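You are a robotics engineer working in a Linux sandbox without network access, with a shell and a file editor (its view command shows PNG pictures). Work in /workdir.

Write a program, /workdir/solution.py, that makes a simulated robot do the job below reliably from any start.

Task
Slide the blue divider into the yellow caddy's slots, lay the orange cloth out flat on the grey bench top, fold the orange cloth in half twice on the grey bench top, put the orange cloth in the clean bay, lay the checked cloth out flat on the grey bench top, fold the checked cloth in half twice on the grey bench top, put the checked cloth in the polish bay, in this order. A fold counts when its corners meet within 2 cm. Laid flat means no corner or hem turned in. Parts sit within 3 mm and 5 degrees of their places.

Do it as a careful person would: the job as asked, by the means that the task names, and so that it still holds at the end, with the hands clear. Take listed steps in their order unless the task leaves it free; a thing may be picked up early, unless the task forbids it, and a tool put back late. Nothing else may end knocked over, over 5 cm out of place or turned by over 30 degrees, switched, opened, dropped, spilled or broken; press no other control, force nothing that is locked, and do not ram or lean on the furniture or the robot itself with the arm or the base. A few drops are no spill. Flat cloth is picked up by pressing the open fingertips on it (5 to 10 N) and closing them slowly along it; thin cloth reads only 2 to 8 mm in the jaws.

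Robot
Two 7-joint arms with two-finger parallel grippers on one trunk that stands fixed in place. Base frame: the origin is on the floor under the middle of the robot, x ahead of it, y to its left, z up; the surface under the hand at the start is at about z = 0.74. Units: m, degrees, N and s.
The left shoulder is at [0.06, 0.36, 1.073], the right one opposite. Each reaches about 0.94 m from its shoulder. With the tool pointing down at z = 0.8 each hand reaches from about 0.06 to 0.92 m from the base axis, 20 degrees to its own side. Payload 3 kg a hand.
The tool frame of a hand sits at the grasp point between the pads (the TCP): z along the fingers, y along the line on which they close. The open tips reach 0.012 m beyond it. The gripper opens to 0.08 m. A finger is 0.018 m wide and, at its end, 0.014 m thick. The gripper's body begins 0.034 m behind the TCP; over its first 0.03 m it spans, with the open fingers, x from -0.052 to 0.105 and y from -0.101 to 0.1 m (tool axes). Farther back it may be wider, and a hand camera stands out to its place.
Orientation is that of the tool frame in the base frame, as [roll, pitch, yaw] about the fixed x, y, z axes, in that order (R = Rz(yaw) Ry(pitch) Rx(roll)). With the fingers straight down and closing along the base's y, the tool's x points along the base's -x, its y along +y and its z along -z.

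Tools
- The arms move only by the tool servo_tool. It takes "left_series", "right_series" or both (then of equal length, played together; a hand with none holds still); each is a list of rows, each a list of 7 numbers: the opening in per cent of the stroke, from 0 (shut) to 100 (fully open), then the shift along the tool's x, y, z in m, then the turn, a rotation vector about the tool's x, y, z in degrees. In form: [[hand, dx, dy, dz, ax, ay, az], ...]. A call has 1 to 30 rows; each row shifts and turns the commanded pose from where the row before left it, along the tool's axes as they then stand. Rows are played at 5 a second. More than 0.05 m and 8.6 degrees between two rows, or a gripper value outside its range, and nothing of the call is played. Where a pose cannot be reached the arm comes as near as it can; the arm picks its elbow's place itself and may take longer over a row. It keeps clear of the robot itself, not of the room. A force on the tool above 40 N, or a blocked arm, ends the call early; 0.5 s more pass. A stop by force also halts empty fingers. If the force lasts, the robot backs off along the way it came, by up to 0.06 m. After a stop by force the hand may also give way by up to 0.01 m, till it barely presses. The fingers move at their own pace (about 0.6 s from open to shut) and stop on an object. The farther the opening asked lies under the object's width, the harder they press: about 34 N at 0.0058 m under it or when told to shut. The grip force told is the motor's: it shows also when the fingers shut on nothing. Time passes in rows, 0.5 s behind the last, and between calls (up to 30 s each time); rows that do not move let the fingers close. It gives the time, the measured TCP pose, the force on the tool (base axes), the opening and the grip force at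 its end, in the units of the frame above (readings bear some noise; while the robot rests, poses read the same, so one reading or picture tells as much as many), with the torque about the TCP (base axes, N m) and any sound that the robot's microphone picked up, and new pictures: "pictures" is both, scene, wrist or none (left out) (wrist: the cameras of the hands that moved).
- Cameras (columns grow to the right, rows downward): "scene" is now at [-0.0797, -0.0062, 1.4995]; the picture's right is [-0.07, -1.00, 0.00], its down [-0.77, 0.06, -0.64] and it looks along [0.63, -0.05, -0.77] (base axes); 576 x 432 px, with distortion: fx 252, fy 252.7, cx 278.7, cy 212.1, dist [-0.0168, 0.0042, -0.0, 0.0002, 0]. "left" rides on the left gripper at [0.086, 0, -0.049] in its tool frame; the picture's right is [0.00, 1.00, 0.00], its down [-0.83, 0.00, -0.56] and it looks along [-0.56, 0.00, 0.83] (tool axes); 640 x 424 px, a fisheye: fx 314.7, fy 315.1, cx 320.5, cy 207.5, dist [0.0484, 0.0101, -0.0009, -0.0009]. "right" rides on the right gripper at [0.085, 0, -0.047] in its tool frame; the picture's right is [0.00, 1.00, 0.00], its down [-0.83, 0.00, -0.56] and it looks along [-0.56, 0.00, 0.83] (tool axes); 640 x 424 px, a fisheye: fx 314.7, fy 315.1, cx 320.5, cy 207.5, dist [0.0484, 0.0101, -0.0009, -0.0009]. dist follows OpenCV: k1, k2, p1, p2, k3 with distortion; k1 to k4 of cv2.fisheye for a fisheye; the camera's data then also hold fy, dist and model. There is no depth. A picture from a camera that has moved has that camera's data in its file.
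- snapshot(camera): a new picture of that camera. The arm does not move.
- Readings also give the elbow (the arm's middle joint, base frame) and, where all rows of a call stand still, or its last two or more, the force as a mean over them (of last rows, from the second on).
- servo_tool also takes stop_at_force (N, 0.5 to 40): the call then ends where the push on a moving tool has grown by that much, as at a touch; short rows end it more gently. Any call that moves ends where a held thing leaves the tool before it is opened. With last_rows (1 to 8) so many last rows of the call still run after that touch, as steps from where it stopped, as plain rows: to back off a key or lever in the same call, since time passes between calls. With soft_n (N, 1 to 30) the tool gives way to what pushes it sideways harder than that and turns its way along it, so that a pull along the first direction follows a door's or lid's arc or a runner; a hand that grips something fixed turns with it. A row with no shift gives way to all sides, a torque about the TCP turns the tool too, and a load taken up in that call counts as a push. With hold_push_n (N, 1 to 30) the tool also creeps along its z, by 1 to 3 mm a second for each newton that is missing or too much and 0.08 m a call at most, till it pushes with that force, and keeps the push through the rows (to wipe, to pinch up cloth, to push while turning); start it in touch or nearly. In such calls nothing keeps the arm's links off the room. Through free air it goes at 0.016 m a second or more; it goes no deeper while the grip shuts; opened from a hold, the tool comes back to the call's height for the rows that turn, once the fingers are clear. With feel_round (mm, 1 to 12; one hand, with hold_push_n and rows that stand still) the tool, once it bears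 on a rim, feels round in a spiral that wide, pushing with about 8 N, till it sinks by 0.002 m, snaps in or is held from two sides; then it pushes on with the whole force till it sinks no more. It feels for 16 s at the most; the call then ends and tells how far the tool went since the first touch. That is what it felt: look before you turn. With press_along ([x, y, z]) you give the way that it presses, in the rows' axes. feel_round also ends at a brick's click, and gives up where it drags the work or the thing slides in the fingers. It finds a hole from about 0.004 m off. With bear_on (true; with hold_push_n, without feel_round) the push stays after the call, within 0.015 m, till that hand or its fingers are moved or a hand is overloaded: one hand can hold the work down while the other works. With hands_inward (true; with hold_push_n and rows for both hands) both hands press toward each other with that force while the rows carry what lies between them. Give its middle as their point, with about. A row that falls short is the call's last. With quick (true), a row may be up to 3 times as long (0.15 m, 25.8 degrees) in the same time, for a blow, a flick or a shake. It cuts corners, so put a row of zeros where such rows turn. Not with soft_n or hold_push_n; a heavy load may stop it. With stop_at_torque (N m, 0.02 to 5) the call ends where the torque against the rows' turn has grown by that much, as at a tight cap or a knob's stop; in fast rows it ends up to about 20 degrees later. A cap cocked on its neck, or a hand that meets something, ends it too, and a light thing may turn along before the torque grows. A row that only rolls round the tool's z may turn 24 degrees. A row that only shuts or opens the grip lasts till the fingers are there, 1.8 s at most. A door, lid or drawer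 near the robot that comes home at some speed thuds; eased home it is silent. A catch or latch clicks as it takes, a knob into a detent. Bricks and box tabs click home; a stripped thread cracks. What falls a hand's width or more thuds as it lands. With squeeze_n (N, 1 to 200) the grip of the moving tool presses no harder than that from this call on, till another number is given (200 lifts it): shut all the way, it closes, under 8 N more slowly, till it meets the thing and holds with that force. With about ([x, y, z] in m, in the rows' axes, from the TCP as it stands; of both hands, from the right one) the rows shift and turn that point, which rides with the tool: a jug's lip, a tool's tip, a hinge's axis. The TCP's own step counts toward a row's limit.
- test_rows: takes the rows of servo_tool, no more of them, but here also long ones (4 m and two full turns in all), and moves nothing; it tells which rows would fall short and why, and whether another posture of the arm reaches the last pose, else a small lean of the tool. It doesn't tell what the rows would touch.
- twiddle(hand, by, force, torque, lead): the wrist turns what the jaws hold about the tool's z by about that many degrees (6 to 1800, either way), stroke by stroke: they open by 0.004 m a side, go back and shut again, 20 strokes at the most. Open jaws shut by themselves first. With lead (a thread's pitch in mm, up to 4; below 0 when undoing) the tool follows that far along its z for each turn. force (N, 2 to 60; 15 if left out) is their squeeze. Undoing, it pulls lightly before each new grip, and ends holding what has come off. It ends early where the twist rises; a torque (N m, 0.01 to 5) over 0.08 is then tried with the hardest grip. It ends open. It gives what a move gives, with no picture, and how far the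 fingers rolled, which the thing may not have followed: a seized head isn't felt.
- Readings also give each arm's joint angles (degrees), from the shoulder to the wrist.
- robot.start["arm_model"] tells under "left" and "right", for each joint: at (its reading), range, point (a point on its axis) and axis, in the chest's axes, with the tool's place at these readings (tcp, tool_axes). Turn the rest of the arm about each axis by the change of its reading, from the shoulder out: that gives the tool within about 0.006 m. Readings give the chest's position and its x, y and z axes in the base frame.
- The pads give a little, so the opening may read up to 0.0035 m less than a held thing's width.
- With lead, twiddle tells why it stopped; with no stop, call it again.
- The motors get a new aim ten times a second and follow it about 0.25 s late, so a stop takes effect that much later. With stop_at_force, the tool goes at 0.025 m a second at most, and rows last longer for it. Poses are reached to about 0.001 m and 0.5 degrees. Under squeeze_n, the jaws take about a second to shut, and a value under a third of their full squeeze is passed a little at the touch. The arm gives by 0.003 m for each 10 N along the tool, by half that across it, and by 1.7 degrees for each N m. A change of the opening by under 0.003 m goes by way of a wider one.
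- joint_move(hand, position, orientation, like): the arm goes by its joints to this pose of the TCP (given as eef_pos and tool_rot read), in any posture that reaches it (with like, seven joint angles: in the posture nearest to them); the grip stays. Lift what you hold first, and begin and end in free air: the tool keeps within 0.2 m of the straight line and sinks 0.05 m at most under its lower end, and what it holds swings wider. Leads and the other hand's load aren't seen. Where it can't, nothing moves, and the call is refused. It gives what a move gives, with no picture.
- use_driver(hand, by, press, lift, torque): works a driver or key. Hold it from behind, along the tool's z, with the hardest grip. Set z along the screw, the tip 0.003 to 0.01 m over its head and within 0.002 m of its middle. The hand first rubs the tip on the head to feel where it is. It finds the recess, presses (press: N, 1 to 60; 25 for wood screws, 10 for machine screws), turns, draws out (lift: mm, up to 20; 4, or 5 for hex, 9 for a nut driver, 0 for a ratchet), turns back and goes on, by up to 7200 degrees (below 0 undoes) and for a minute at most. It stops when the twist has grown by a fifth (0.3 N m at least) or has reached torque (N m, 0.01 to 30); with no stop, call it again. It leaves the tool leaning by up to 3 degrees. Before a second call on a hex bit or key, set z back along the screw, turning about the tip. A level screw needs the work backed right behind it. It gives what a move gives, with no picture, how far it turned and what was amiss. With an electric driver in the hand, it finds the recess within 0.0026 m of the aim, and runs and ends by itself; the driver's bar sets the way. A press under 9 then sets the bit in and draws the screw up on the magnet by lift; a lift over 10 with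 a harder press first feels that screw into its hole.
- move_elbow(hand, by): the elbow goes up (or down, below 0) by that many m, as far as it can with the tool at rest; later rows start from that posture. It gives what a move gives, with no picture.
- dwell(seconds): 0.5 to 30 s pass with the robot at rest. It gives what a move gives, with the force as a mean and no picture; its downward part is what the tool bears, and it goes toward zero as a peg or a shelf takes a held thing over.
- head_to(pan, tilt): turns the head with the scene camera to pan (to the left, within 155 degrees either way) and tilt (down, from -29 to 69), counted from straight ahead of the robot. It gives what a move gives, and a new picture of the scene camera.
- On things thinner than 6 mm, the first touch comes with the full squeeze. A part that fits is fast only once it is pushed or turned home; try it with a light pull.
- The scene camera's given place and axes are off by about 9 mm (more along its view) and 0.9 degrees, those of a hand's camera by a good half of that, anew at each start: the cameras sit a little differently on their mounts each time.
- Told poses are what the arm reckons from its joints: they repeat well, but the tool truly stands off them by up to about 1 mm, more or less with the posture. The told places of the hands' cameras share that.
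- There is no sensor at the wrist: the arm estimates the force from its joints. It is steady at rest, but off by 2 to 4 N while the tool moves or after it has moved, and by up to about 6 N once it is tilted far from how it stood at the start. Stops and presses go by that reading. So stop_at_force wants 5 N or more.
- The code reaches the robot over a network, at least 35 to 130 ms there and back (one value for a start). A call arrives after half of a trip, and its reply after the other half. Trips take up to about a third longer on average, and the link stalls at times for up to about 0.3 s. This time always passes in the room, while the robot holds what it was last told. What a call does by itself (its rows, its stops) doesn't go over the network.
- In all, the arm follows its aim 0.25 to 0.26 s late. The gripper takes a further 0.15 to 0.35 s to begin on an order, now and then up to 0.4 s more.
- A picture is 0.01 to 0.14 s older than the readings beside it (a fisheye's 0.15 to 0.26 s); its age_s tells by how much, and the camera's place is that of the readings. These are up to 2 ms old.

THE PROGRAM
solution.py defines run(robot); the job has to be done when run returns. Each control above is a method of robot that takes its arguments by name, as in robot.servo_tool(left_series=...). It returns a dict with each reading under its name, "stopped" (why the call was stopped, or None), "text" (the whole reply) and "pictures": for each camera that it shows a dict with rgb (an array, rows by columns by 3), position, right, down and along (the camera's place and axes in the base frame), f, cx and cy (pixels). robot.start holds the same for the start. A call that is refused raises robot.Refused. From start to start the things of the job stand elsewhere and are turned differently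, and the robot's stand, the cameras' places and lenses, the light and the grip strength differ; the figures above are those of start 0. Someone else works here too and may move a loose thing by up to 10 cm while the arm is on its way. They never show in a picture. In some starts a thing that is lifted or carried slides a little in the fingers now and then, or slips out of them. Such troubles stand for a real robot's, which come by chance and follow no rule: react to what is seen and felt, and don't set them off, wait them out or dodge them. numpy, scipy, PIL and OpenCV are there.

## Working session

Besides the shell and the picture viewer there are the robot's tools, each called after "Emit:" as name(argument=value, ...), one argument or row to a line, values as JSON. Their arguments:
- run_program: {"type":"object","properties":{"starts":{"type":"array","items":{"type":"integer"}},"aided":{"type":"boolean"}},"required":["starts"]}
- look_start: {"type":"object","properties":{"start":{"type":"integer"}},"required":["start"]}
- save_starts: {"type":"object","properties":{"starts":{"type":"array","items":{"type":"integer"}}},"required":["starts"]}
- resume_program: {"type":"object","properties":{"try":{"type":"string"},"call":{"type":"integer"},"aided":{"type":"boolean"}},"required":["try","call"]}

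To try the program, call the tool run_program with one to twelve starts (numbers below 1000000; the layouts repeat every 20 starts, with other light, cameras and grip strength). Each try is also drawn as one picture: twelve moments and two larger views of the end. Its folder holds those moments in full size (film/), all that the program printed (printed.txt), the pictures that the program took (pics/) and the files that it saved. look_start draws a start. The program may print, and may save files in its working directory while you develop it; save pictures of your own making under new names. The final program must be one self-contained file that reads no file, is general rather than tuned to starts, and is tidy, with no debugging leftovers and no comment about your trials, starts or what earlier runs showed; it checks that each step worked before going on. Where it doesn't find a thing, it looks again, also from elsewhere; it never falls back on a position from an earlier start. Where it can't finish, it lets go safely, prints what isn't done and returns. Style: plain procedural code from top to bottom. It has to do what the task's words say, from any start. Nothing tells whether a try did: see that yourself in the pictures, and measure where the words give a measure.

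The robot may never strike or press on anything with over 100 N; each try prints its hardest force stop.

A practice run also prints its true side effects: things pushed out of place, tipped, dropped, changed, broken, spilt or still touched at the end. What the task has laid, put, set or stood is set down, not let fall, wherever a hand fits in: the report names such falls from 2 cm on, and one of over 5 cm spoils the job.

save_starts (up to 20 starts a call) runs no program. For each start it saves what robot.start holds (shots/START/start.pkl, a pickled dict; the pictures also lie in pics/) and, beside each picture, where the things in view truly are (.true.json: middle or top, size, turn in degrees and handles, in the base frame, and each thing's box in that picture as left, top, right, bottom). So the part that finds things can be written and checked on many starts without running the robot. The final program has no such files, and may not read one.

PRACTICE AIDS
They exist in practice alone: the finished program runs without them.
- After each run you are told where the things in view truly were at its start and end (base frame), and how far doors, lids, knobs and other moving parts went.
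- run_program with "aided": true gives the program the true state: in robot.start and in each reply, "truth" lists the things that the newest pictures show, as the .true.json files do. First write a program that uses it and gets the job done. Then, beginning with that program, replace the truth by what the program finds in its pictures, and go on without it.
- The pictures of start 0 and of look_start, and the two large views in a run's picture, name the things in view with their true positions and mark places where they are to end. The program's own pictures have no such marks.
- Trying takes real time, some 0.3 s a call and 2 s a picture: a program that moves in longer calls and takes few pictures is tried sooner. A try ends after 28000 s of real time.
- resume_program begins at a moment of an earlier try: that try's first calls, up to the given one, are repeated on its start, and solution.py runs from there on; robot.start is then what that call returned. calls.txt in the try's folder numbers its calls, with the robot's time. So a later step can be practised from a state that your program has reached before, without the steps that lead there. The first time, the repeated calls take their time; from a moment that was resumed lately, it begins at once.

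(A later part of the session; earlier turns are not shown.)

Emit:
run_program(
  starts=[148,149,150,151,152,153,154,155,156,157,158,159],
  aided=true,
)

```text
start 148: the program ran to its end; ended at 607 s after 266 calls; force stops 0; side effects: none; picture: runs/069_start148/film.png
truly, at the start (base frame, m): blue divider middle [0.445, 0.351, 0.78], turned -103.0 degrees; orange cloth middle [0.462, -0.321, 0.758], its own corners [[0.439, -0.339, 0.741], [0.4, -0.256, 0.741], [0.488, -0.233, 0.741], [0.535, -0.401, 0.741]], 30% lying open; grey bench top top [0.695, 0.245, 0.74], turned 90.0 degrees; clean bay top [0.62, 0.2, 0.744], turned -180.0 degrees; checked cloth middle [0.688, -0.305, 0.757], its own corners [[0.744, -0.353, 0.744], [0.733, -0.242, 0.743], [0.68, -0.193, 0.744], [0.653, -0.366, 0.745]], 27% lying open; polish bay top [0.43, 0.2, 0.744], turned -180.0 degrees; yellow wiper caddy middle [0.525, 0.2, 0.767], turned -180.0 degrees; divider rest middle [0.445, 0.351, 0.751], turned -103.0 degrees
truly, at the end (base frame, m): blue divider middle [0.526, 0.2, 0.778], turned -180.0 degrees; orange cloth middle [0.622, 0.202, 0.748], its own corners [[0.688, 0.139, 0.745], [0.69, 0.136, 0.746], [0.691, 0.14, 0.751], [0.689, 0.145, 0.745]], 26% lying open; grey bench top top [0.695, 0.245, 0.74], turned 90.0 degrees; clean bay top [0.62, 0.2, 0.744], turned -180.0 degrees; checked cloth middle [0.422, 0.189, 0.748], its own corners [[0.355, 0.249, 0.747], [0.356, 0.243, 0.745], [0.345, 0.243, 0.752], [0.348, 0.249, 0.745]], 27% lying open; polish bay top [0.43, 0.2, 0.744], turned -180.0 degrees; yellow wiper caddy middle [0.525, 0.2, 0.767], turned -180.0 degrees; divider rest middle [0.445, 0.351, 0.751], turned -103.0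 degrees
Done.

start 149: the program ran to its end; ended at 716 s after 362 calls; force stops 0; side effects: wiper green on the floor; picture: runs/069_start149/film.png
truly, at the start (base frame, m): blue divider middle [0.46, 0.365, 0.78], turned -90.0 degrees; orange cloth middle [0.462, -0.321, 0.758], its own corners [[0.439, -0.339, 0.741], [0.4, -0.256, 0.741], [0.488, -0.233, 0.741], [0.535, -0.401, 0.741]], 30% lying open; grey bench top top [0.695, 0.245, 0.74], turned 90.0 degrees; clean bay top [0.62, 0.2, 0.744], turned -180.0 degrees; checked cloth middle [0.688, -0.305, 0.757], its own corners [[0.744, -0.353, 0.744], [0.733, -0.242, 0.743], [0.68, -0.193, 0.744], [0.653, -0.366, 0.745]], 27% lying open; polish bay top [0.43, 0.2, 0.744], turned -180.0 degrees; yellow wiper caddy middle [0.525, 0.2, 0.767], turned -180.0 degrees; divider rest middle [0.46, 0.365, 0.751], turned -90.0 degrees
truly, at the end (base frame, m): blue divider middle [0.524, 0.2, 0.778], turned -180.0 degrees; orange cloth middle [0.631, 0.212, 0.748], its own corners [[0.707, 0.164, 0.745], [0.705, 0.157, 0.754], [0.706, 0.155, 0.746], [0.703, 0.155, 0.745]], 26% lying open; grey bench top top [0.695, 0.245, 0.74], turned 90.0 degrees; clean bay top [0.619, 0.2, 0.744], turned -180.0 degrees; polish bay top [0.429, 0.2, 0.744], turned -180.0 degrees; yellow wiper caddy middle [0.524, 0.2, 0.767], turned -180.0 degrees; divider rest middle [0.46, 0.365, 0.751], turned -90.0 degrees
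Not done: the checked cloth

start 150: the program ran to its end; ended at 1405 s after 582 calls; force stops 9, the hardest at 40 N; side effects: none; picture: runs/069_start150/film.png
truly, at the start (base frame, m): blue divider middle [0.489, 0.349, 0.78], turned -58.0 degrees; orange cloth middle [0.412, -0.371, 0.758], its own corners [[0.389, -0.389, 0.741], [0.35, -0.306, 0.741], [0.438, -0.283, 0.741], [0.485, -0.451, 0.741]], 30% lying open; grey bench top top [0.645, 0.195, 0.74], turned 90.0 degrees; clean bay top [0.57, 0.15, 0.744], turned -180.0 degrees; checked cloth middle [0.638, -0.355, 0.757], its own corners [[0.694, -0.403, 0.744], [0.683, -0.292, 0.743], [0.63, -0.243, 0.744], [0.603, -0.416, 0.745]], 27% lying open; polish bay top [0.38, 0.15, 0.744], turned -180.0 degrees; yellow wiper caddy middle [0.475, 0.15, 0.767], turned -180.0 degrees; divider rest middle [0.489, 0.349, 0.751], turned -58.0 degrees
truly, at the end (base frame, m): blue divider middle [0.476, 0.151, 0.778], turned -180.0 degrees; orange cloth middle [0.576, 0.156, 0.748], its own corners [[0.644, 0.093, 0.746], [0.645, 0.099, 0.745], [0.643, 0.095, 0.752], [0.642, 0.091, 0.747]], 26% lying open; grey bench top top [0.645, 0.195, 0.74], turned 90.0 degrees; clean bay top [0.57, 0.15, 0.744], turned -180.0 degrees; checked cloth middle [0.599, -0.211, 0.745], its own corners [[0.713, -0.353, 0.751], [0.448, -0.304, 0.751], [0.502, -0.188, 0.741], [0.72, -0.096, 0.746]], 72% lying open; polish bay top [0.38, 0.15, 0.744], turned -180.0 degrees; yellow wiper caddy middle [0.475, 0.15, 0.767], turned -180.0 degrees; divider rest middle [0.489, 0.349, 0.751], turned -58.0 degrees; oil can middle [0.955, -0.529, 0.833], turned -110.0 degrees
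Not done: the checked cloth

start 151: the program ran to its end; ended at 804 s after 370 calls; force stops 0; side effects: none; picture: runs/069_start151/film.png
truly, at the start (base frame, m): blue divider middle [0.551, 0.437, 0.78], turned -94.0 degrees; orange cloth middle [0.512, -0.271, 0.758], its own corners [[0.488, -0.289, 0.741], [0.45, -0.206, 0.741], [0.538, -0.183, 0.741], [0.585, -0.351, 0.741]], 30% lying open; grey bench top top [0.745, 0.295, 0.74], turned 90.0 degrees; clean bay top [0.67, 0.25, 0.744], turned 180.0 degrees; checked cloth middle [0.738, -0.256, 0.757], its own corners [[0.794, -0.304, 0.744], [0.783, -0.193, 0.743], [0.73, -0.143, 0.744], [0.703, -0.317, 0.745]], 27% lying open; polish bay top [0.48, 0.25, 0.744], turned 180.0 degrees; yellow wiper caddy middle [0.575, 0.25, 0.767], turned 180.0 degrees; divider rest middle [0.551, 0.437, 0.751], turned -94.0 degrees
truly, at the end (base frame, m): blue divider middle [0.575, 0.251, 0.778], turned -180.0 degrees; orange cloth middle [0.684, 0.261, 0.748], its own corners [[0.756, 0.211, 0.745], [0.758, 0.206, 0.754], [0.757, 0.203, 0.747], [0.756, 0.201, 0.746]], 27% lying open; grey bench top top [0.745, 0.295, 0.74], turned 90.0 degrees; clean bay top [0.67, 0.251, 0.744], turned -180.0 degrees; checked cloth middle [0.47, 0.244, 0.748], its own corners [[0.397, 0.303, 0.749], [0.398, 0.304, 0.75], [0.393, 0.295, 0.757], [0.416, 0.287, 0.747]], 27% lying open; polish bay top [0.48, 0.25, 0.744], turned -180.0 degrees; yellow wiper caddy middle [0.575, 0.25, 0.767], turned -180.0 degrees; divider rest middle [0.551, 0.437, 0.751], turned -94.0 degrees
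Done.

start 152: the program ran to its end; ended at 845 s after 355 calls; force stops 5, the hardest at 40 N; side effects: none; picture: runs/069_start152/film.png
truly, at the start (base frame, m): blue divider middle [0.516, 0.373, 0.78], turned -112.0 degrees; orange cloth middle [0.462, -0.321, 0.758], its own corners [[0.439, -0.339, 0.741], [0.4, -0.256, 0.741], [0.488, -0.233, 0.741], [0.535, -0.401, 0.741]], 30% lying open; grey bench top top [0.695, 0.245, 0.74], turned 90.0 degrees; clean bay top [0.62, 0.2, 0.744], turned -180.0 degrees; checked cloth middle [0.688, -0.305, 0.757], its own corners [[0.744, -0.353, 0.744], [0.733, -0.242, 0.743], [0.68, -0.193, 0.744], [0.653, -0.366, 0.745]], 27% lying open; polish bay top [0.43, 0.2, 0.744], turned -180.0 degrees; yellow wiper caddy middle [0.525, 0.2, 0.767], turned -180.0 degrees; divider rest middle [0.516, 0.373, 0.751], turned -112.0 degrees
truly, at the end (base frame, m): blue divider middle [0.525, 0.199, 0.778], turned 180.0 degrees; orange cloth middle [0.625, 0.204, 0.748], its own corners [[0.69, 0.14, 0.745], [0.693, 0.138, 0.746], [0.695, 0.142, 0.748], [0.695, 0.149, 0.745]], 26% lying open; grey bench top top [0.695, 0.245, 0.74], turned 90.0 degrees; clean bay top [0.62, 0.2, 0.744], turned -180.0 degrees; checked cloth middle [0.423, 0.192, 0.748], its own corners [[0.358, 0.255, 0.746], [0.354, 0.253, 0.755], [0.348, 0.251, 0.755], [0.358, 0.25, 0.745]], 27% lying open; polish bay top [0.43, 0.2, 0.744], turned -180.0 degrees; yellow wiper caddy middle [0.525, 0.2, 0.767], turned -180.0 degrees; divider rest middle [0.516, 0.374, 0.751], turned -112.0 degrees
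Done.

start 153: the program ran to its end; ended at 535 s after 239 calls; force stops 0; side effects: none; picture: runs/069_start153/film.png
truly, at the start (base frame, m): blue divider middle [0.593, 0.392, 0.78], turned -91.0 degrees; orange cloth middle [0.512, -0.271, 0.758], its own corners [[0.489, -0.289, 0.741], [0.45, -0.206, 0.741], [0.538, -0.183, 0.741], [0.585, -0.351, 0.741]], 30% lying open; grey bench top top [0.745, 0.295, 0.74], turned 90.0 degrees; clean bay top [0.67, 0.25, 0.744], turned -180.0 degrees; checked cloth middle [0.738, -0.255, 0.757], its own corners [[0.794, -0.303, 0.744], [0.783, -0.192, 0.743], [0.73, -0.143, 0.744], [0.703, -0.316, 0.745]], 27% lying open; polish bay top [0.48, 0.25, 0.744], turned -180.0 degrees; yellow wiper caddy middle [0.575, 0.25, 0.767], turned -180.0 degrees; divider rest middle [0.593, 0.392, 0.751], turned -91.0 degrees
truly, at the end (base frame, m): blue divider middle [0.575, 0.25, 0.778], turned 180.0 degrees; orange cloth middle [0.675, 0.254, 0.748], its own corners [[0.745, 0.203, 0.745], [0.744, 0.194, 0.753], [0.743, 0.19, 0.747], [0.742, 0.189, 0.746]], 26% lying open; grey bench top top [0.745, 0.295, 0.74], turned 90.0 degrees; clean bay top [0.67, 0.25, 0.744], turned -180.0 degrees; checked cloth middle [0.471, 0.238, 0.748], its own corners [[0.396, 0.283, 0.745], [0.395, 0.29, 0.751], [0.393, 0.294, 0.747], [0.397, 0.292, 0.745]], 26% lying open; polish bay top [0.48, 0.25, 0.744], turned -180.0 degrees; yellow wiper caddy middle [0.575, 0.25, 0.767], turned -180.0 degrees; divider rest middle [0.593, 0.392, 0.751], turned -91.0 degrees
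Done.

start 154: the program ran to its end; ended at 680 s after 372 calls; force stops 1, the hardest at 40 N; side effects: wiper green on the floor; picture: runs/069_start154/film.png
truly, at the start (base frame, m): blue divider middle [0.442, 0.423, 0.78], turned -105.0 degrees; orange cloth middle [0.412, -0.271, 0.758], its own corners [[0.389, -0.289, 0.741], [0.35, -0.206, 0.741], [0.438, -0.183, 0.741], [0.485, -0.351, 0.741]], 30% lying open; grey bench top top [0.645, 0.295, 0.74], turned 90.0 degrees; clean bay top [0.57, 0.25, 0.744], turned -180.0 degrees; checked cloth middle [0.638, -0.255, 0.757], its own corners [[0.694, -0.303, 0.744], [0.683, -0.192, 0.743], [0.63, -0.143, 0.744], [0.603, -0.316, 0.745]], 27% lying open; polish bay top [0.38, 0.25, 0.744], turned -180.0 degrees; yellow wiper caddy middle [0.475, 0.25, 0.767], turned -180.0 degrees; divider rest middle [0.442, 0.423, 0.751], turned -105.0 degrees
truly, at the end (base frame, m): blue divider middle [0.475, 0.249, 0.778], turned -180.0 degrees; orange cloth middle [0.58, 0.255, 0.748], its own corners [[0.653, 0.193, 0.748], [0.652, 0.198, 0.75], [0.654, 0.204, 0.745], [0.652, 0.194, 0.746]], 26% lying open; grey bench top top [0.645, 0.295, 0.74], turned 90.0 degrees; clean bay top [0.57, 0.249, 0.744], turned -180.0 degrees; polish bay top [0.38, 0.249, 0.744], turned -180.0 degrees; yellow wiper caddy middle [0.475, 0.249, 0.767], turned -180.0 degrees; divider rest middle [0.442, 0.424, 0.751], turned -105.0 degrees; oil can middle [0.955, -0.429, 0.833], turned -110.0 degrees
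Not done: the checked cloth

start 155: the program ran to its end; ended at 884 s after 387 calls; force stops 0; side effects: none; picture: runs/069_start155/film.png
truly, at the start (base frame, m): blue divider middle [0.597, 0.384, 0.78], turned -73.0 degrees; orange cloth middle [0.512, -0.321, 0.758], its own corners [[0.488, -0.339, 0.741], [0.45, -0.256, 0.741], [0.538, -0.233, 0.741], [0.585, -0.401, 0.741]], 30% lying open; grey bench top top [0.745, 0.245, 0.74], turned 90.0 degrees; clean bay top [0.67, 0.2, 0.744], turned 180.0 degrees; checked cloth middle [0.738, -0.306, 0.757], its own corners [[0.794, -0.354, 0.744], [0.783, -0.243, 0.743], [0.73, -0.193, 0.744], [0.703, -0.367, 0.745]], 27% lying open; polish bay top [0.48, 0.2, 0.744], turned 180.0 degrees; yellow wiper caddy middle [0.575, 0.2, 0.767], turned 180.0 degrees; divider rest middle [0.597, 0.384, 0.751], turned -73.0 degrees
truly, at the end (base frame, m): blue divider middle [0.577, 0.2, 0.778], turned -180.0 degrees; orange cloth middle [0.677, 0.209, 0.749], its own corners [[0.746, 0.149, 0.746], [0.745, 0.155, 0.745], [0.745, 0.151, 0.762], [0.746, 0.144, 0.747]], 26% lying open; grey bench top top [0.745, 0.245, 0.74], turned 90.0 degrees; clean bay top [0.671, 0.2, 0.744], turned -180.0 degrees; checked cloth middle [0.474, 0.192, 0.748], its own corners [[0.406, 0.25, 0.746], [0.405, 0.244, 0.745], [0.4, 0.247, 0.76], [0.396, 0.25, 0.745]], 27% lying open; polish bay top [0.481, 0.2, 0.744], turned -180.0 degrees; yellow wiper caddy middle [0.576, 0.2, 0.767], turned -180.0 degrees; divider rest middle [0.597, 0.384, 0.751], turned -72.0 degrees
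Done.

start 156: the program ran to its end; ended at 876 s after 406 calls; force stops 0; side effects: wiper green on the floor; picture: runs/069_start156/film.png
truly, at the start (base frame, m): blue divider middle [0.541, 0.399, 0.78], turned -104.0 degrees; orange cloth middle [0.462, -0.321, 0.758], its own corners [[0.439, -0.339, 0.741], [0.4, -0.256, 0.741], [0.488, -0.233, 0.741], [0.535, -0.401, 0.741]], 30% lying open; grey bench top top [0.695, 0.245, 0.74], turned 90.0 degrees; clean bay top [0.62, 0.2, 0.744], turned -180.0 degrees; checked cloth middle [0.688, -0.305, 0.757], its own corners [[0.744, -0.353, 0.744], [0.733, -0.242, 0.743], [0.68, -0.193, 0.744], [0.653, -0.366, 0.745]], 27% lying open; polish bay top [0.43, 0.2, 0.744], turned -180.0 degrees; yellow wiper caddy middle [0.525, 0.2, 0.767], turned -180.0 degrees; divider rest middle [0.541, 0.399, 0.751], turned -104.0 degrees
truly, at the end (base frame, m): blue divider middle [0.524, 0.2, 0.778], turned 180.0 degrees; orange cloth middle [0.625, 0.207, 0.749], its own corners [[0.693, 0.146, 0.754], [0.691, 0.144, 0.753], [0.692, 0.145, 0.75], [0.68, 0.164, 0.747]], 26% lying open; grey bench top top [0.695, 0.245, 0.74], turned 90.0 degrees; clean bay top [0.62, 0.199, 0.744], turned -180.0 degrees; checked cloth middle [0.321, -0.238, 0.008], its own corners [[0.433, -0.134, 0.001], [0.343, -0.294, 0.001], [0.285, -0.292, 0.001], [0.234, -0.092, 0.004]], 60% lying open; polish bay top [0.43, 0.199, 0.744], turned -180.0 degrees; yellow wiper caddy middle [0.525, 0.199, 0.767], turned -180.0 degrees; divider rest middle [0.541, 0.399, 0.751], turned -104.0 degrees
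Not done: the checked cloth

start 157: the program ran to its end; ended at 1503 s after 631 calls; force stops 0; side effects: none; picture: runs/069_start157/film.png
truly, at the start (base frame, m): blue divider middle [0.472, 0.364, 0.78], turned -81.0 degrees; orange cloth middle [0.462, -0.321, 0.758], its own corners [[0.438, -0.339, 0.741], [0.4, -0.256, 0.741], [0.488, -0.233, 0.741], [0.535, -0.401, 0.741]], 30% lying open; grey bench top top [0.695, 0.245, 0.74], turned 90.0 degrees; clean bay top [0.62, 0.2, 0.744], turned 180.0 degrees; checked cloth middle [0.688, -0.306, 0.757], its own corners [[0.744, -0.354, 0.744], [0.733, -0.243, 0.743], [0.68, -0.193, 0.744], [0.653, -0.367, 0.745]], 27% lying open; polish bay top [0.43, 0.2, 0.744], turned 180.0 degrees; yellow wiper caddy middle [0.525, 0.2, 0.767], turned 180.0 degrees; divider rest middle [0.472, 0.364, 0.751], turned -81.0 degrees
truly, at the end (base frame, m): blue divider middle [0.525, 0.201, 0.778], turned -180.0 degrees; orange cloth middle [0.63, 0.211, 0.748], its own corners [[0.702, 0.153, 0.746], [0.703, 0.152, 0.748], [0.706, 0.158, 0.75], [0.702, 0.157, 0.745]], 26% lying open; grey bench top top [0.695, 0.245, 0.74], turned 90.0 degrees; clean bay top [0.62, 0.2, 0.744], turned -180.0 degrees; checked cloth middle [0.419, 0.194, 0.749], its own corners [[0.343, 0.251, 0.755], [0.347, 0.248, 0.753], [0.346, 0.242, 0.751], [0.347, 0.246, 0.758]], 26% lying open; polish bay top [0.43, 0.2, 0.744], turned -180.0 degrees; yellow wiper caddy middle [0.525, 0.2, 0.767], turned -180.0 degrees; divider rest middle [0.472, 0.364, 0.751], turned -81.0 degrees
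Done.

start 158: the program ran to its end; ended at 1082 s after 451 calls; force stops 0; side effects: none; picture: runs/069_start158/film.png
truly, at the start (base frame, m): blue divider middle [0.47, 0.441, 0.78], turned -116.0 degrees; orange cloth middle [0.462, -0.271, 0.758], its own corners [[0.438, -0.289, 0.741], [0.4, -0.206, 0.741], [0.488, -0.183, 0.741], [0.535, -0.351, 0.741]], 30% lying open; grey bench top top [0.695, 0.295, 0.74], turned 90.0 degrees; clean bay top [0.62, 0.25, 0.744], turned 180.0 degrees; checked cloth middle [0.688, -0.256, 0.757], its own corners [[0.744, -0.304, 0.744], [0.733, -0.193, 0.743], [0.68, -0.143, 0.744], [0.653, -0.317, 0.745]], 27% lying open; polish bay top [0.43, 0.25, 0.744], turned 180.0 degrees; yellow wiper caddy middle [0.525, 0.25, 0.767], turned 180.0 degrees; divider rest middle [0.47, 0.441, 0.751], turned -116.0 degrees
truly, at the end (base frame, m): blue divider middle [0.525, 0.249, 0.778], turned 180.0 degrees; orange cloth middle [0.627, 0.258, 0.748], its own corners [[0.699, 0.209, 0.745], [0.702, 0.203, 0.751], [0.7, 0.199, 0.746], [0.698, 0.199, 0.745]], 27% lying open; grey bench top top [0.695, 0.295, 0.74], turned 90.0 degrees; clean bay top [0.62, 0.25, 0.744], turned -180.0 degrees; checked cloth middle [0.418, 0.24, 0.748], its own corners [[0.343, 0.3, 0.753], [0.344, 0.289, 0.751], [0.345, 0.289, 0.745], [0.351, 0.301, 0.745]], 27% lying open; polish bay top [0.43, 0.25, 0.744], turned -180.0 degrees; yellow wiper caddy middle [0.525, 0.25, 0.767], turned -180.0 degrees; divider rest middle [0.47, 0.441, 0.751], turned -116.0 degrees
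Done.

start 159: the program ran to its end; ended at 1419 s after 607 calls; force stops 2, the hardest at 40 N; side effects: none; picture: runs/069_start159/film.png
truly, at the start (base frame, m): blue divider middle [0.572, 0.443, 0.78], turned -109.0 degrees; orange cloth middle [0.512, -0.271, 0.758], its own corners [[0.488, -0.289, 0.741], [0.45, -0.206, 0.741], [0.538, -0.183, 0.741], [0.585, -0.351, 0.741]], 30% lying open; grey bench top top [0.745, 0.295, 0.74], turned 90.0 degrees; clean bay top [0.67, 0.25, 0.744], turned 180.0 degrees; checked cloth middle [0.738, -0.256, 0.757], its own corners [[0.794, -0.304, 0.744], [0.783, -0.193, 0.743], [0.73, -0.143, 0.744], [0.703, -0.317, 0.745]], 27% lying open; polish bay top [0.48, 0.25, 0.744], turned 180.0 degrees; yellow wiper caddy middle [0.575, 0.25, 0.767], turned 180.0 degrees; divider rest middle [0.572, 0.443, 0.751], turned -109.0 degrees
truly, at the end (base frame, m): blue divider middle [0.574, 0.249, 0.778], turned -180.0 degrees; orange cloth middle [0.684, 0.251, 0.748], its own corners [[0.757, 0.2, 0.745], [0.753, 0.19, 0.75], [0.755, 0.19, 0.746], [0.753, 0.19, 0.745]], 26% lying open; grey bench top top [0.745, 0.295, 0.74], turned 90.0 degrees; clean bay top [0.67, 0.25, 0.744], turned -180.0 degrees; checked cloth middle [0.553, -0.129, 0.742], its own corners [[0.68, -0.277, 0.741], [0.7, -0.005, 0.748], [0.427, 0.022, 0.741], [0.423, -0.239, 0.75]], 100% lying open; polish bay top [0.48, 0.25, 0.744], turned -180.0 degrees; yellow wiper caddy middle [0.575, 0.25, 0.767], turned -180.0 degrees; divider rest middle [0.573, 0.443, 0.751], turned -109.0 degrees
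Not done: the checked cloth
```

```bash
cd /workdir; python3 dev/t_line.py 069 2>&1 | cut -c1-1300
```

```text
148  ##DIVIDER 59##V 3:.28P^[2.8/2] 4:.82^[2/2]H2 5:.77S 6:.97[3.1/2]H0 7:.67S 8:.99 <F1[2/2] 9:ok5> <F2[3.6]d[4.2] 10:ok8>[3.4][4.2] STOWED9 ##ORANGE 349## 11:.28V 12:.31P[2/3.9] 13:.47P[2/3.4] 14:.73[2/2]H2 15:.79S 16:.98 <F1[2/2] 17:ok4> <F2[3.4]d[4.5] 18:ok10>[3.4][3.9] STOWED13 ##CHECKED 605## t=605 

149  ##DIVIDER 58##V 3:.28P^[3.0/3.5] 4:.78[2/2]H2 5:.79S 6:.97 <F1[2/2] 7:ok5> <F2~[7]d[3.8] 8:ok11>[5.4][4.3] STOWED12 ##ORANGE 285## 9:.28V 10:.29P[5.1/2] 11:.90[3.5/3.5]H2 12:.81S 13:.98 <F1[2/2] 14:ok4> <F2[8]R 15:ok4>[8]R 16:BAD4> U.47[5.4/5.1]~~~~~~~ t=703 

150  ##DIVIDER 60##V 3:.29D*[2] 4:.40P[2.6/2] 5:.56P[10/2]H9 6:.73S 7:.97 <F1[2/2] 8:ok5> <F2[3.7]d[4.0] 9:ok10>[3.2][3.9] STOWED9 ##ORANGE 314## 10:.28V 11:.36P[2/2] 12:.90[2.9/2]H0 13:.66S*~ 14:.69S*~ 15:.70S*~ 16:.71S*~ 17:.77S 18:.99 <F1[2/2] 19:ok13> <F2~[3.4]d[3.5] 20:BAD13> U.26[2/5.0] 22:.21P~[0/0] 23:.21P[8/11] 24:.15P[10/10] 25:.22P^[4.4/4.3] 26:.22D[2] 27:.34P[2.7/2] 28:.63 29:.61P[2/2] 30:.74[10/2]H2 31:.73S*~ 32:.74S 33:.97[2/2]H0 34:.68S*~ 35:.71S*~ 36:.73S*~ 37:.82S 38:.99 <F1[2/2] 39:ok6> <F2[3.5]d[3.3] 40:BAD16> U.27^[4.5/12] 42:.19P[3.1/3.0] 43:.19P[4.1/3.6] 44:.15P[4.0/4.1] 45:.21P^^[3.3/4.8] 46:.23P[2.7/8] 47:.25D[3.6] 48:.34P[2/2] 49:.45P[3.0/3.1] 50:.48~~ 51:.47P[2/8] t=1400 

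151  ##DIVIDER 160##V 3:.28P[2.9/2] 4:.72[4.8/2]H2 5:.71S 6:.97 <F1[2/2] 7:ok5> <F2[10]R 8:ok5>[6]d[4.0] 9:ok17>[6][3.8] STOWED10 ##ORANGE 408## 10:.30V 11:.32P[3.8/2] 12:.55 13:.56P^^[2/3.2]H9 14:.79S 15:.94[2/2]H0 16:.71S 17:.98 18:.96[5.3/2]H0 19:.73S 20:.98^[2/2]H0 21:.69S 22:.99 <F1[2/2] 23:ok21> <F2[6]d[4.4] 24:ok28>[4.6][4.2] STOWED26 ##CHECKED 802## t=802 

152  ##DIVIDER 58##V 3:.29P[2.6/2] 4:.73^[2/2.6]H2 5:.73S 6:.98[2.9/10]H0 7:.72S 8:.99 <F1[2/2] 9:ok3> <F2^[3.3]d[4.2] 10:ok14>[3.1][3.7] STOWED11 ##ORANGE 363## 11:.30V 12:.31P[3.7/0] 13:.31P[3.5/2] 14:.53P^[2.6/2] 15:.62 16:.62[2/11]H0 17:.44P***[2.9/2] 18:.43 19:.41P*[2.9/2.6] 20:.51 21:.52P[2/8] 22:.90[2/3.3]H0 23:.67S*~ 24:.75S 25:.98 <F1[2/2] 26:ok25> <F2[3.5]d[4.2] 27:ok31>[2.9][4.0] STOWED14 ##CHECKED 842## t=842 

153  ##DIVIDER 60##V 3:.28P[2/2] 4:.76[2/2]H2 5:.78S 6:.97 <F1[2/2] 7:ok5> <F2[3.4]d[4.0] 8:ok14>[3.7][3.4] STOWED14 ##ORANGE 285## 9:.30V 10:.31P[2/2] 11:.72P[2/2] 12:.94[2/2]H0 13:.66S 14:.98 <F1[2/2] 15:ok4> <F2[3.7]d[4.0] 16:ok9>[3.7][3.4] STOWED12 ##CHECKED 533## t=533 

154  ##DIVIDER 85##V 3:.29P[2/2] 4:.75 5:.76 6:.76 7:.78[3.4/2.7]H0 8:.68S*~ 9:.70S 10:.99 <F1[2/2] 11:ok5> <F2[4.1]d[4.8] 12:ok14>[3.7][4.4] STOWED11 ##ORANGE 364## 13:.28V 14:.36P[3.7/3.1] 15:.64^[11/3.4]H0~~ 18:.03 20:.03~~~~ t=668 

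155  ##DIVIDER 58##V 3:.28P~[8/2] 4:.80[2/2]H2 5:.79S 6:.98 <F1[2/2] 7:ok7> <F2[3.5]d[10] 8:BAD94> U.30[4.0/3.0] 10:.19P[4.0/3.2] 11:.23P^[6/9] 12:.30P[4.5/2] 13:.52 14:.54P[2/3.0] 15:.93[10/10]H0 16:.73S 17:.98[2/2]H0 18:.67S 19:.99 <F1[2/2] 20:ok14> <F2[3.2]d[3.7] 21:ok19>[3.0][3.5] STOWED17 ##ORANGE 618## 22:.28V 23:.30P[4.0/3.7] 24:.44 25:.44P[2/3.0] 26:.76[2/2]H2 27:.75S 28:.97 <F1[2/2] 29:ok12> <F2[3.2]d[4.3] 30:ok10>[2.7][3.7] STOWED16 ##CHECKED 882## t=882 

156  ##DIVIDER 60##V 3:.29P[3.2/2] 4:.71^[2/3.6]H2 5:.67S 6:.87 7:.86[10/0]H2 8:.83^[2/2]H2 9:.67S 10:.99^[2/2]H0 11:.70S 12:1.00[2/2]H0 13:.69S 14:1.00 <F1[2/2] 15:ok14> <F2[3.2]d[3.6] 16:ok17>[3.2][3.6] STOWED24 ##ORANGE 511## 17:.29V 18:.32P[2/0] 19:.32P[3.6/2] 20:.56P[4.0/2] 21:.65 22:.64[2/7]H0~~~~~~ t=862 

157  ##DIVIDER 57##V 3:.28P[3.2/2] 4:.70P[2.8/10]H9 5:.73S 6:.95[2/9]H0 7:.73S 8:.98 <F1[2.8/2.8] 9:ok3> <F2[5.2]d[4.0] 10:ok10>[3.6][4.0] STOWED8 ##ORANGE 355## 11:.28V 12:.29P[4.0/0] 13:.30P[4.8/0] 14:.30P^[4.6/3.6] 15:.58P^[2/2]H9 16:.76S 17:.97 <F1[2/2] 18:ok18> <F2[3.6]d[8] 19:BAD99> U.30[4.8/3.0] 21:.22P^[2.8/3.6] 22:.61 23:.64P[2/2.8]H9 24:.76S 25:.97 <F1[2/2] 26:ok6> <F2[4.0]d[4.4] 27:ok18>[3.6][0][0] 28:BAD17> U.24^[9/4.8] 30:.23P[4.0/0] 31:.23P^[3.4/0] 32:.23P[3.8/0] 33:.23P[4.0/2] 34:.31P[10/9] 35:.47 36:.46P[9/2] 37:.94^[3.0/2]H0 38:.73S 39:.98 <F1[2/2] 40:ok13> <F2[4.8]d[2]d[2.6]d[3.2] 41:BAD50> U.28[10/4.2] 43:.45P[2/2.8] 44:.52D[4.4] 45:.36P[3.2/3.2] 46:.45 47:.47P^[2/3.0] 48:.69 49:.69P[2/2]H9 50:.71S 51:.97 <F1[2/2] 52:ok5> <F2[5.2]d[4.2] 53:ok9>[4.8][4.2] STOWED10 ##CHECKED 1501## t=1501 

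158  ##DIVIDER 61##V 3:.30P~[2.6/2] 4:.85[2.6/2.7]H2 5:.73S 6:.97 <F1[2/2] 7:ok4> <F2[3.5]d[4.0] 8:ok16>[3.9][3.9] STOWED10 ##ORANGE 294## 9:.30V 10:.32P^[2/2.7] 11:.53P[2/3.9] 12:.96[2/3.6]H0 13:.68S 14:.98[3.1/2.7]H0 15:.71S 16:.98 17:.97[2.9/2]H0 18:.71S 19:.99[2/2]H0 20:.70S 21:.99[2/2]H0 22:.73S 23:.99 <F1[2/2] 24:ok14> <F2[3.9]d[4.3] 25:BAD25> U.27[11/11] 27:.47P[2/3.5] 28:.52P[2/10] 29:.68 30:.68 31:.67P[3.3/2.9] 32:.87^[2/2]H2 33:.79S 34:.98 <F1[2/2] 35:ok7> <F2[3.5]d[3.9] 36:ok25>[3.9][3.9] STOWED15 ##CHECKED 1081## t=1081 

159  ##DIVIDER 106##V 3:.28P~[3.2/2] 4:.79[2/2]H2 5:.79S 6:.98 <F1[2/2] 7:ok4> <F2[6]d[4.0] 8:ok9>[6][4.7] STOWED12 ##ORANGE 327## 9:.29V 10:.32P[2/7]^~! 11:.22P[4.3/3.8]^! 12:.19V 13:.21P[5.2/5.2] 14:.63P[2/7] 15:.79 16:.77[9/4.9]H2 17:.51S 18:.97 19:.97[6/2]H0 20:.65S 21:.98[5.2/2]H0 22:.64S 23:.98[5.0/2]H0 24:.64S 25:.98[2/2]H0 26:.64S 27:.98*[2/2]H2 28:.78S 29:.98[2/2]H0 30:.65S 31:.99[6/4.9]H0 32:.64S 33:.98[2/2]H0 34:.66S 35:.99[4.1/5.2]H0 36:.65S 37:.98[4.0/2]H0 38:.66S 39:.98[2.7/6]H0 40:.65S 41:.98^[2/2]H0 42:.65S 43:.99^[2/2]H2 44:.78S 45:.99[5.0/2]H0 46:.65S 47:.99*[10/4.1]H2 48:.78S 49:.98[2/2]H0 50:.64S t=1415 
```

```bash
cd /workdir && for s in 149 154 156; do n=$(grep -n "^fetch\|^shed" runs/069_start$s/log.txt | head -1 | cut -d: -f1); echo "== $s"; grep -h "^survey" runs/069_start$s/log.txt | cut -c1-100; sed -n "$((n-24)),$((n))p" runs/069_start$s/log.txt | sed 's/ elb.*//' | cut -c1-190; done
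```

```text
== 149
survey 0.15 [ 0.5246  0.2008 -0.0042] true [0.525, 0.2, 0.767] front 0.295 wall -0.591 {'clean': np.
   straighten right [16.8, -0.1, 18.2, 109.3, -19.8, 85.6, -50.8]
touch #203 t=453(1263) | L [0.491, -0.1518, 0.7567] F[-0.4, 0.5, 6.1] w44.6 | R [0.5479, -0.2356, 0.756] F[-0.6, -1.1, 2.1] w45.1
pinch #205 t=464(1300) | R [0.5498, -0.2362, 0.7558] F[0.7, -0.7, 15.2] w8.1
    gathered che [[377, -225, 742], [600, -75, 745], [603, -75, 741], [378, -223, 741]] open 0.47 top 0.756 sides [269, 5, 269, 2]
RESTORED
look16 #210 t=478(1338)
    seen che [[371, -219, 742], [598, -69, 744], [601, -68, 741], [372, -218, 741]] open 0.49 top 0.756 sides [272, 4, 274, 2]
FOLDED False blunt 13 stray 7 quad [138. 251. 138. 279.] PAIRS [  2.   4. 271. 272. 274. 275.]
   straighten right [12.9, -1.0, 20.8, 110.1, -19.1, 84.8, -52.1]
look17 #214 t=481(1344)
    seen che [[371, -219, 742], [598, -69, 744], [601, -68, 741], [372, -218, 741]] open 0.49 top 0.756 sides [272, 4, 274, 2]
unfold 0.47
   straighten right [12.8, -1.6, 20.7, 110.9, -19.3, 84.8, -52.4]
touch #218 t=489(1352) | L [0.6142, -0.1289, 0.7554] F[-1.6, 0.4, 4.3] w45.6 | R [0.4186, -0.2556, 0.7549] F[-0.2, -2.1, 9.1] w45.6
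pinch #219 t=500(1389) | L [0.6155, -0.1282, 0.755] F[-0.9, 1.4, 9.0] w5.4 | R [0.4185, -0.255, 0.7555] F[0.1, -0.3, 4.7] w5.1
taut 0.244 #222 t=505(1408) | L [0.5798, -0.054, 1.0223] F[-0.2, -0.5, -0.7] w5.1 | R [0.5794, -0.2979, 1.0224] F[2.0, 2.2, 0.7] w3.8
at edge #224 t=512(1453) | L [0.328, -0.056, 0.7916] F[0.1, 0.0, 0.7] w4.6 | R [0.3286, -0.2936, 0.7915] F[-1.6, -1.1, -3.1] w3.5
   straighten right [9.9, -7.8, 28.0, 117.0, -15.6, 85.1, -49.4]
   straighten right [14.4, 1.2, 21.8, 107.5, -19.4, 86.4, -49.9]
look18 #239 t=533(1496)
    seen che [[287, -320, 3], [370, -168, 10], [371, -115, 15], [201, -280, 4]] open 0.36 top 0.055 sides [173, 53, 237, 95]
   straighten right [9.4, -8.2, 28.1, 117.2, -15.2, 85.1, -50.0]
look19 #255 t=557(1533)
    seen che [[287, -320, 3], [370, -168, 10], [371, -115, 15], [201, -280, 4]] open 0.36 top 0.055 sides [173, 53, 237, 95]
shed right
== 154
survey 0.17 [0.475  0.2499 0.087 ] true [0.475, 0.25, 0.767] front 0.245 wall -0.542 {'clean': np.fl
touch #187 t=389(1016) | L [0.543, -0.0358, 0.7557] F[-0.5, 1.2, 6.0] w39.8 | R [0.6718, -0.173, 0.7548] F[-0.4, 0.1, 2.3] w39.4
pinch #188 t=394(1031) | L [0.5433, -0.0367, 0.7556] F[-0.5, -1.3, 8.9] w3.7 | R [0.6722, -0.1738, 0.7545] F[-0.6, 0.0, 5.3] w3.1
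taut 0.265 #191 t=402(1060) | L [0.579, -0.0101, 1.0233] F[-0.8, -2.4, -0.7] w3.4 | R [0.579, -0.2716, 1.0215] F[-0.3, 2.7, -2.0] w3.1
out #192 t=406(1088) | L [0.2102, -0.0068, 0.7971] F[-3.0, -5.3, 1.1] w3.4 | R [0.2107, -0.2694, 0.7968] F[0.2, 5.5, -1.7] w3.1
laid #193 t=411(1123) | L [0.6896, -0.0087, 0.7624] F[-1.3, -1.8, 3.1] w3.4 | R [0.6896, -0.2642, 0.7619] F[0.2, 0.3, -0.5] w2.7
look15 #197 t=416(1141)
    seen che [[561, -301, 742], [677, -268, 741], [666, 1, 742], [539, -24, 745]] open 0.63 top 0.764 sides [121, 269, 129, 278]
state checked share 0.64 stalled 0 open 0.63
hems [  7. 105.   1.  87.] [  3. 106.   9.  88.]
try hem 0 off true [61. 54.]
touch #199 t=422(1153) | L [0.693, -0.0286, 0.7552] F[-2.1, 2.0, 5.2] w46.2 | R [0.6981, -0.2591, 0.7561] F[-1.6, 0.5, 5.4] w45.9
   STOP call 200 stopped in row 9 (left hand): the held thing left the tool; the commanded pose is now the measured one
pinch #201 t=430(1188) | L [0.693, -0.0286, 0.7552] F[-0.3, -0.1, 6.1] w10.9 | R [0.6997, -0.2596, 0.7566] F[0.0, 0.0, 7.6] w3.4
taut 0.244 #204 t=435(1212) | L [0.5808, -0.0075, 1.0226] F[-0.2, -2.5, 1.4] w10.5 | R [0.5807, -0.2511, 1.0216] F[0.5, 3.2, -1.6] w3.4
at edge #206 t=442(1248) | L [0.2566, -0.0086, 0.7939] F[-1.4, -0.5, 1.1] w10.9 | R [0.2567, -0.2483, 0.7938] F[1.1, 1.5, 0.5] w3.4
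hem 0
   straighten right [18.2, -1.7, 24.5, 110.6, -16.7, 87.9, -44.0]
   straighten right [18.4, -0.2, 24.7, 108.8, -17.2, 88.4, -43.6]
look16 #221 t=463(1304)
    seen che [[202, -288, 1], [388, -252, 1], [391, -43, 1], [147, -92, 47]] open 0.64 top 0.054 sides [189, 209, 253, 209]
   straighten right [13.5, -1.5, 29.3, 110.3, -16.8, 87.9, -43.9]
   straighten right [13.7, -0.2, 29.5, 108.8, -17.3, 88.4, -43.5]
look17 #239 t=488(1375)
    seen che [[202, -288, 1], [388, -252, 1], [391, -43, 1], [147, -92, 47]] open 0.64 top 0.054 sides [189, 209, 253, 209]
shed right
== 156
survey 0.2 [ 0.5245  0.201  -0.303 ] true [0.525, 0.2, 0.767] front 0.295 wall -0.593 {'clean': np.f
    seen che [[700, -235, 755], [725, -68, 741], [451, -48, 741], [442, -219, 742]] open 0.65 top 0.758 sides [169, 275, 171, 259]
state checked share 0.65 stalled 0 open 0.65
hems [ 86.  14. 102.  10.] [81. 15. 94. 11.]
try hem 3 off true [ 3. 24.]
turn -85
touch #258 t=632(1675) | L [0.5432, -0.0604, 0.756] F[0.8, -0.6, 4.3] w20.0 | R [0.6181, -0.213, 0.7538] F[0.6, -1.1, 0.2] w20.0
slid #259 t=636(1690) | L [0.6533, -0.13, 0.7558] F[0.1, 0.3, 7.9] w20.4 | R [0.5082, -0.2193, 0.7538] F[2.0, -0.7, 5.2] w20.0
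look22 #262 t=641(1698)
    seen che [[497, -303, 755], [668, -305, 741], [650, -37, 741], [479, -52, 742]] open 0.65 top 0.758 sides [172, 269, 172, 252]
state checked share 0.64 stalled 0 open 0.65
hems [18. 83. 21. 99.] [ 11.  88.  12. 103.]
try hem 0 off true [ 4. 25.]
   straighten right [50.9, 11.2, -20.6, 96.0, -16.8, 86.3, -56.9]
touch #266 t=651(1710) | L [0.6243, -0.06, 0.755] F[-1.6, 0.0, 6.3] w45.6 | R [0.6546, -0.2773, 0.7546] F[0.0, -1.0, 5.9] w46.0
pinch #267 t=656(1726) | L [0.6265, -0.0599, 0.7555] F[2.4, -0.1, 9.9] w2.4 | R [0.6569, -0.2767, 0.7556] F[1.5, 1.2, 11.1] w6.8
taut 0.233 #270 t=662(1756) | L [0.5781, -0.0591, 1.0226] F[0.0, -4.0, 0.1] w2.4 | R [0.5796, -0.2886, 1.0227] F[-0.1, 2.6, 1.0] w4.8
at edge #272 t=668(1784) | L [0.3069, -0.0555, 0.7932] F[1.7, -3.5, 4.0] w2.4 | R [0.3067, -0.2848, 0.7923] F[1.5, 0.8, 1.2] w4.4
hem 0
look23 #283 t=686(1894)
    seen che [[433, -134, 1], [343, -294, 1], [285, -292, 1], [234, -92, 4]] open 0.6 top 0.032 sides [184, 58, 206, 203]
   straighten right [16.7, -7.1, 21.8, 116.6, -16.2, 85.4, -48.6]
   straighten right [15.4, 1.0, 20.8, 107.9, -19.6, 86.1, -50.0]
look24 #301 t=713(1934)
    seen che [[433, -134, 1], [343, -294, 1], [285, -292, 1], [234, -92, 4]] open 0.6 top 0.032 sides [184, 58, 206, 203]
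shed right
```

```bash
cd /workdir && cat dev/t_ear.py; python3 dev/t_ear.py 069 | cut -c1-260 | head -60; grep "flat?" runs/069_start159/log.txt runs/069_start158/log.txt runs/069_start151/log.txt | cut -c1-130
```

```text
# per cloth: pinches near each own corner, and how far each corner is turned in at near-flat looks
import sys,re,glob,json,pickle,os,numpy as np
os.chdir('/tmp'); G={}; exec(open('/workdir/solution.py').read(),G)
def C(l): return np.array(json.loads(re.search(r'(\[\[.*?\]\])',l).group(1)),float)
for f in sorted(glob.glob('/workdir/runs/%s_start*/log.txt'%sys.argv[1])):
    L=open(f).read().split('\n'); st=re.search(r'start(\d+)',f).group(1); out={'ora':[],'che':[]}; kind='C'
    for i,l in enumerate(L):
        if l.startswith('look'): look=l[4:6]
        if l.strip().startswith('seen'): c=C(l); nm=l.split()[1]
        if l.startswith('pair'): kind='P'
        if l.startswith('draw'): kind='D'
        if l.startswith('try hem'): kind='H'
        if l.startswith('FOLD_'): kind='F'
        if l.startswith('pinch') and kind in 'PDH':
            for p,w in re.findall(r'[LR] (\[.*?\]) F\[.*?\] w([\d.]+)',l):
                d=np.linalg.norm(c[:,:2]-1000*np.array(json.loads(p))[:2],axis=1); k=d.argmin()
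                if d[k]<30: out[nm].append('%s%d@%.0f'%(kind.lower(),k,d[k]))
        if 'flat?' in l:
            d=pickle.load(open(f[:-7]+'top%s.pkl'%look,'rb'))
            q,_,_=G['measure'](d['outline'],np.full(2,0.274))
            off=np.linalg.norm(c[:,None,:2]-1000*q[None],axis=2).min(1)
            out[nm].append('['+' '.join('%d'%o if o>=11 else '.' for o in off)+']')
        if l.startswith('FOLDED') and float(re.search(r'PAIRS \[(.*)\]',l).group(1).split()[2])>200:
            out[nm].append('<%s>'%re.search(r'PAIRS \[(.*)\]',l).group(1).split()[1][:-1])
    for k in out: print(st,k,' '.join(out[k]))
148 ora p2@21 p3@23 [. . . .] [. . . .] <5>
148 che p2@22 p3@24 [. . . 12] <4>
149 ora p2@20 p3@22 [. . . .] <5>
149 che p2@21 p3@25 [. . . .] <4> <4> <4>
150 ora p3@29 [. . . .] <5>
150 che p1@22 p0@19 [13 . . .] [. . . .] <13> p0@18 p1@20 p2@15 p2@7 p2@28 d3@6 p2@20 p1@22 [. . . .] [. . . .] <6> p1@23 p1@13 p1@12 p1@20 p2@15 d2@19 p2@18 p3@21 p1@29 p0@22 p3@30 p0@20
151 ora p2@17 p3@22 [. . . .] <5> <5>
151 che p2@22 p3@24 [. . . 62] [. . . 25] [. . . 24] [. . . 19] h3@30 [. . . .] <21>
152 ora p2@17 p3@22 [. . . .] [. . . .] <3>
152 che p2@20 p3@21 p1@25 p0@22 h1@26 p2@21 p0@22 p3@23 p0@20 p2@24 p3@21 [. . . 13] h3@21 [. . . .] <25>
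153 ora p2@18 p3@24 [. . . .] <5>
153 che p2@25 p3@24 p1@23 p0@26 [. . . .] [. . . .] <4>
154 ora p2@22 p3@20 [. . . .] <5>
154 che p2@22 h1@24
155 ora p2@19 p3@23 [. . . .] <7> p2@14 p1@28 p1@14 p0@24 p3@24 p0@20 [. 12 . .] [. 12 . .] [. . . .] <14>
155 che p2@23 p3@22 [. . . .] <12>
156 ora p2@17 p3@20 h0@23 h0@23 [. . . 11] [. . . 14] [. . . .] <14>
156 che p2@22 p3@23 p2@25 p1@19 p0@21
157 ora p2@16 p3@23 [15 . . .] [. . . .] <3>
157 che p2@19 p3@23 p2@28 [. . . .] <18> p2@21 [. . . .] <6> p0@20 p3@23 p1@22 p3@30 p1@6 p1@8 p3@21 p2@19 p3@27 [. . . .] [. . . .] <13> p2@25 p1@23 p2@25 p1@22 [. . . .] <5>
158 ora p2@21 p3@29 [. . . .] <4>
158 che p2@23 p3@24 p0@15 [. . . 11] h0@30 [. 16 . .] [. 14 . 14] [. 14 . 14] [. 13 . .] h1@29 [. . . 15] [. . . .] <14> p2@21 p3@22 p0@25 p0@24 p3@16 [. . . .] <7>
159 ora p2@19 p3@23 [. . . .] <4>
159 che p2@23 p0@22 p3@13 p2@16 p0@19 p1@28 h2@24 h1@15 [. . 13 21] [. . 11 24] [. 19 . 23] [. . . 19] [. 18 . 22] [. . . 19] [. . . 20] [. . . 21] [. . . 18] [. 18 . 22] [. . . 19] [. 18 . 22] [. . . 17] [. 17 . 20] h3@28 [. 17 . 22] [. . . 18] [. . . 17]
runs/069_start159/log.txt:   flat? blunt 5.8 stray 5.8 [269. 276. 271. 266.] true [9. 3. 3. 4.]
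runs/069_start159/log.txt:   flat? blunt 16.7 stray 4.1 [268. 267. 272. 275.] true [22.  7.  5. 13.]
runs/069_start159/log.txt:   flat? blunt 16.9 stray 5.8 [272. 270. 265. 277.] true [12. 24.  4.  5.]
runs/069_start159/log.txt:   flat? blunt 12.5 stray 4.6 [268. 268. 276. 277.] true [20.  5. 24.  2.]
runs/069_start159/log.txt:   flat? blunt 12.7 stray 3.2 [272. 272. 269. 273.] true [ 3. 20.  3.  6.]
runs/069_start159/log.txt:   flat? blunt 12.0 stray 3.7 [267. 271. 276. 276.] true [19.  4. 22.  2.]
runs/069_start159/log.txt:   flat? blunt 13.4 stray 2.9 [273. 272. 271. 272.] true [ 5. 20.  2.  5.]
runs/069_start159/log.txt:   flat? blunt 13.6 stray 2.6 [272. 269. 274. 273.] true [ 4. 20.  3.  1.]
runs/069_start159/log.txt:   flat? blunt 9.5 stray 2.6 [273. 269. 273. 275.] true [10.  5. 22.  1.]
runs/069_start159/log.txt:   flat? blunt 12.7 stray 2.4 [270. 270. 273. 272.] true [ 4. 18.  1.  4.]
runs/069_start159/log.txt:   flat? blunt 12.8 stray 4.2 [272. 269. 275. 276.] true [18.  5. 22.  1.]
runs/069_start159/log.txt:   flat? blunt 13.9 stray 3.3 [274. 271. 270. 272.] true [ 6. 20.  3.  3.]
runs/069_start159/log.txt:   flat? blunt 12.1 stray 3.3 [272. 270. 274. 275.] true [18.  5. 22.  1.]
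runs/069_start159/log.txt:   flat? blunt 11.3 stray 3.5 [270. 270. 272. 273.] true [ 4. 18.  2.  6.]
runs/069_start159/log.txt:   flat? blunt 10.7 stray 2.8 [271. 269. 274. 277.] true [18.  4. 20.  1.]
runs/069_start159/log.txt:   flat? blunt 11.6 stray 3.2 [268. 270. 276. 273.] true [18.  5. 23.  2.]
runs/069_start159/log.txt:   flat? blunt 12.8 stray 3.2 [272. 269. 272. 275.] true [ 3. 19.  3.  4.]
runs/069_start159/log.txt:   flat? blunt 12.5 stray 2.8 [271. 269. 273. 273.] true [ 5. 18.  2.  2.]
runs/069_start158/log.txt:   flat? blunt 4.3 stray 6.0 [267. 276. 271. 268.] true [7. 3. 1. 4.]
runs/069_start158/log.txt:   flat? blunt 8.3 stray 6.3 [248. 270. 280. 274.] true [11.  7.  6.  3.]
runs/069_start158/log.txt:   flat? blunt 11.0 stray 3.3 [272. 275. 271. 273.] true [ 4. 17.  4.  4.]
runs/069_start158/log.txt:   flat? blunt 10.4 stray 7.2 [268. 274. 276. 274.] true [14.  8. 15.  2.]
runs/069_start158/log.txt:   flat? blunt 10.1 stray 7.8 [266. 270. 271. 278.] true [ 1. 14.  8. 15.]
runs/069_start158/log.txt:   flat? blunt 9.2 stray 3.2 [271. 277. 273. 273.] true [14.  4.  4.  3.]
runs/069_start158/log.txt:   flat? blunt 9.8 stray 3.4 [273. 274. 275. 275.] true [ 4. 15.  4. 11.]
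runs/069_start158/log.txt:   flat? blunt 7.7 stray 3.6 [269. 273. 275. 276.] true [3. 2. 6. 1.]
runs/069_start158/log.txt:   flat? blunt 4.2 stray 4.2 [269. 271. 274. 273.] true [2. 2. 2. 2.]
runs/069_start151/log.txt:   flat? blunt 4.9 stray 4.7 [261. 274. 274. 270.] true [5. 5. 2. 3.]
runs/069_start151/log.txt:   flat? blunt 48.7 stray 30.7 [274. 272. 259. 273.] true [ 4.  4. 62.  2.]
runs/069_start151/log.txt:   flat? blunt 14.5 stray 3.8 [269. 274. 272. 273.] true [ 4. 25.  2.  1.]
runs/069_start151/log.txt:   flat? blunt 15.0 stray 5.0 [259. 267. 274. 276.] true [ 2.  7. 25.  1.]
runs/069_start151/log.txt:   flat? blunt 9.9 stray 3.8 [270. 271. 271. 275.] true [ 2. 20.  1.  5.]
runs/069_start151/log.txt:   flat? blunt 8.1 stray 4.4 [266. 274. 278. 275.] true [7. 3. 6. 2.]
```

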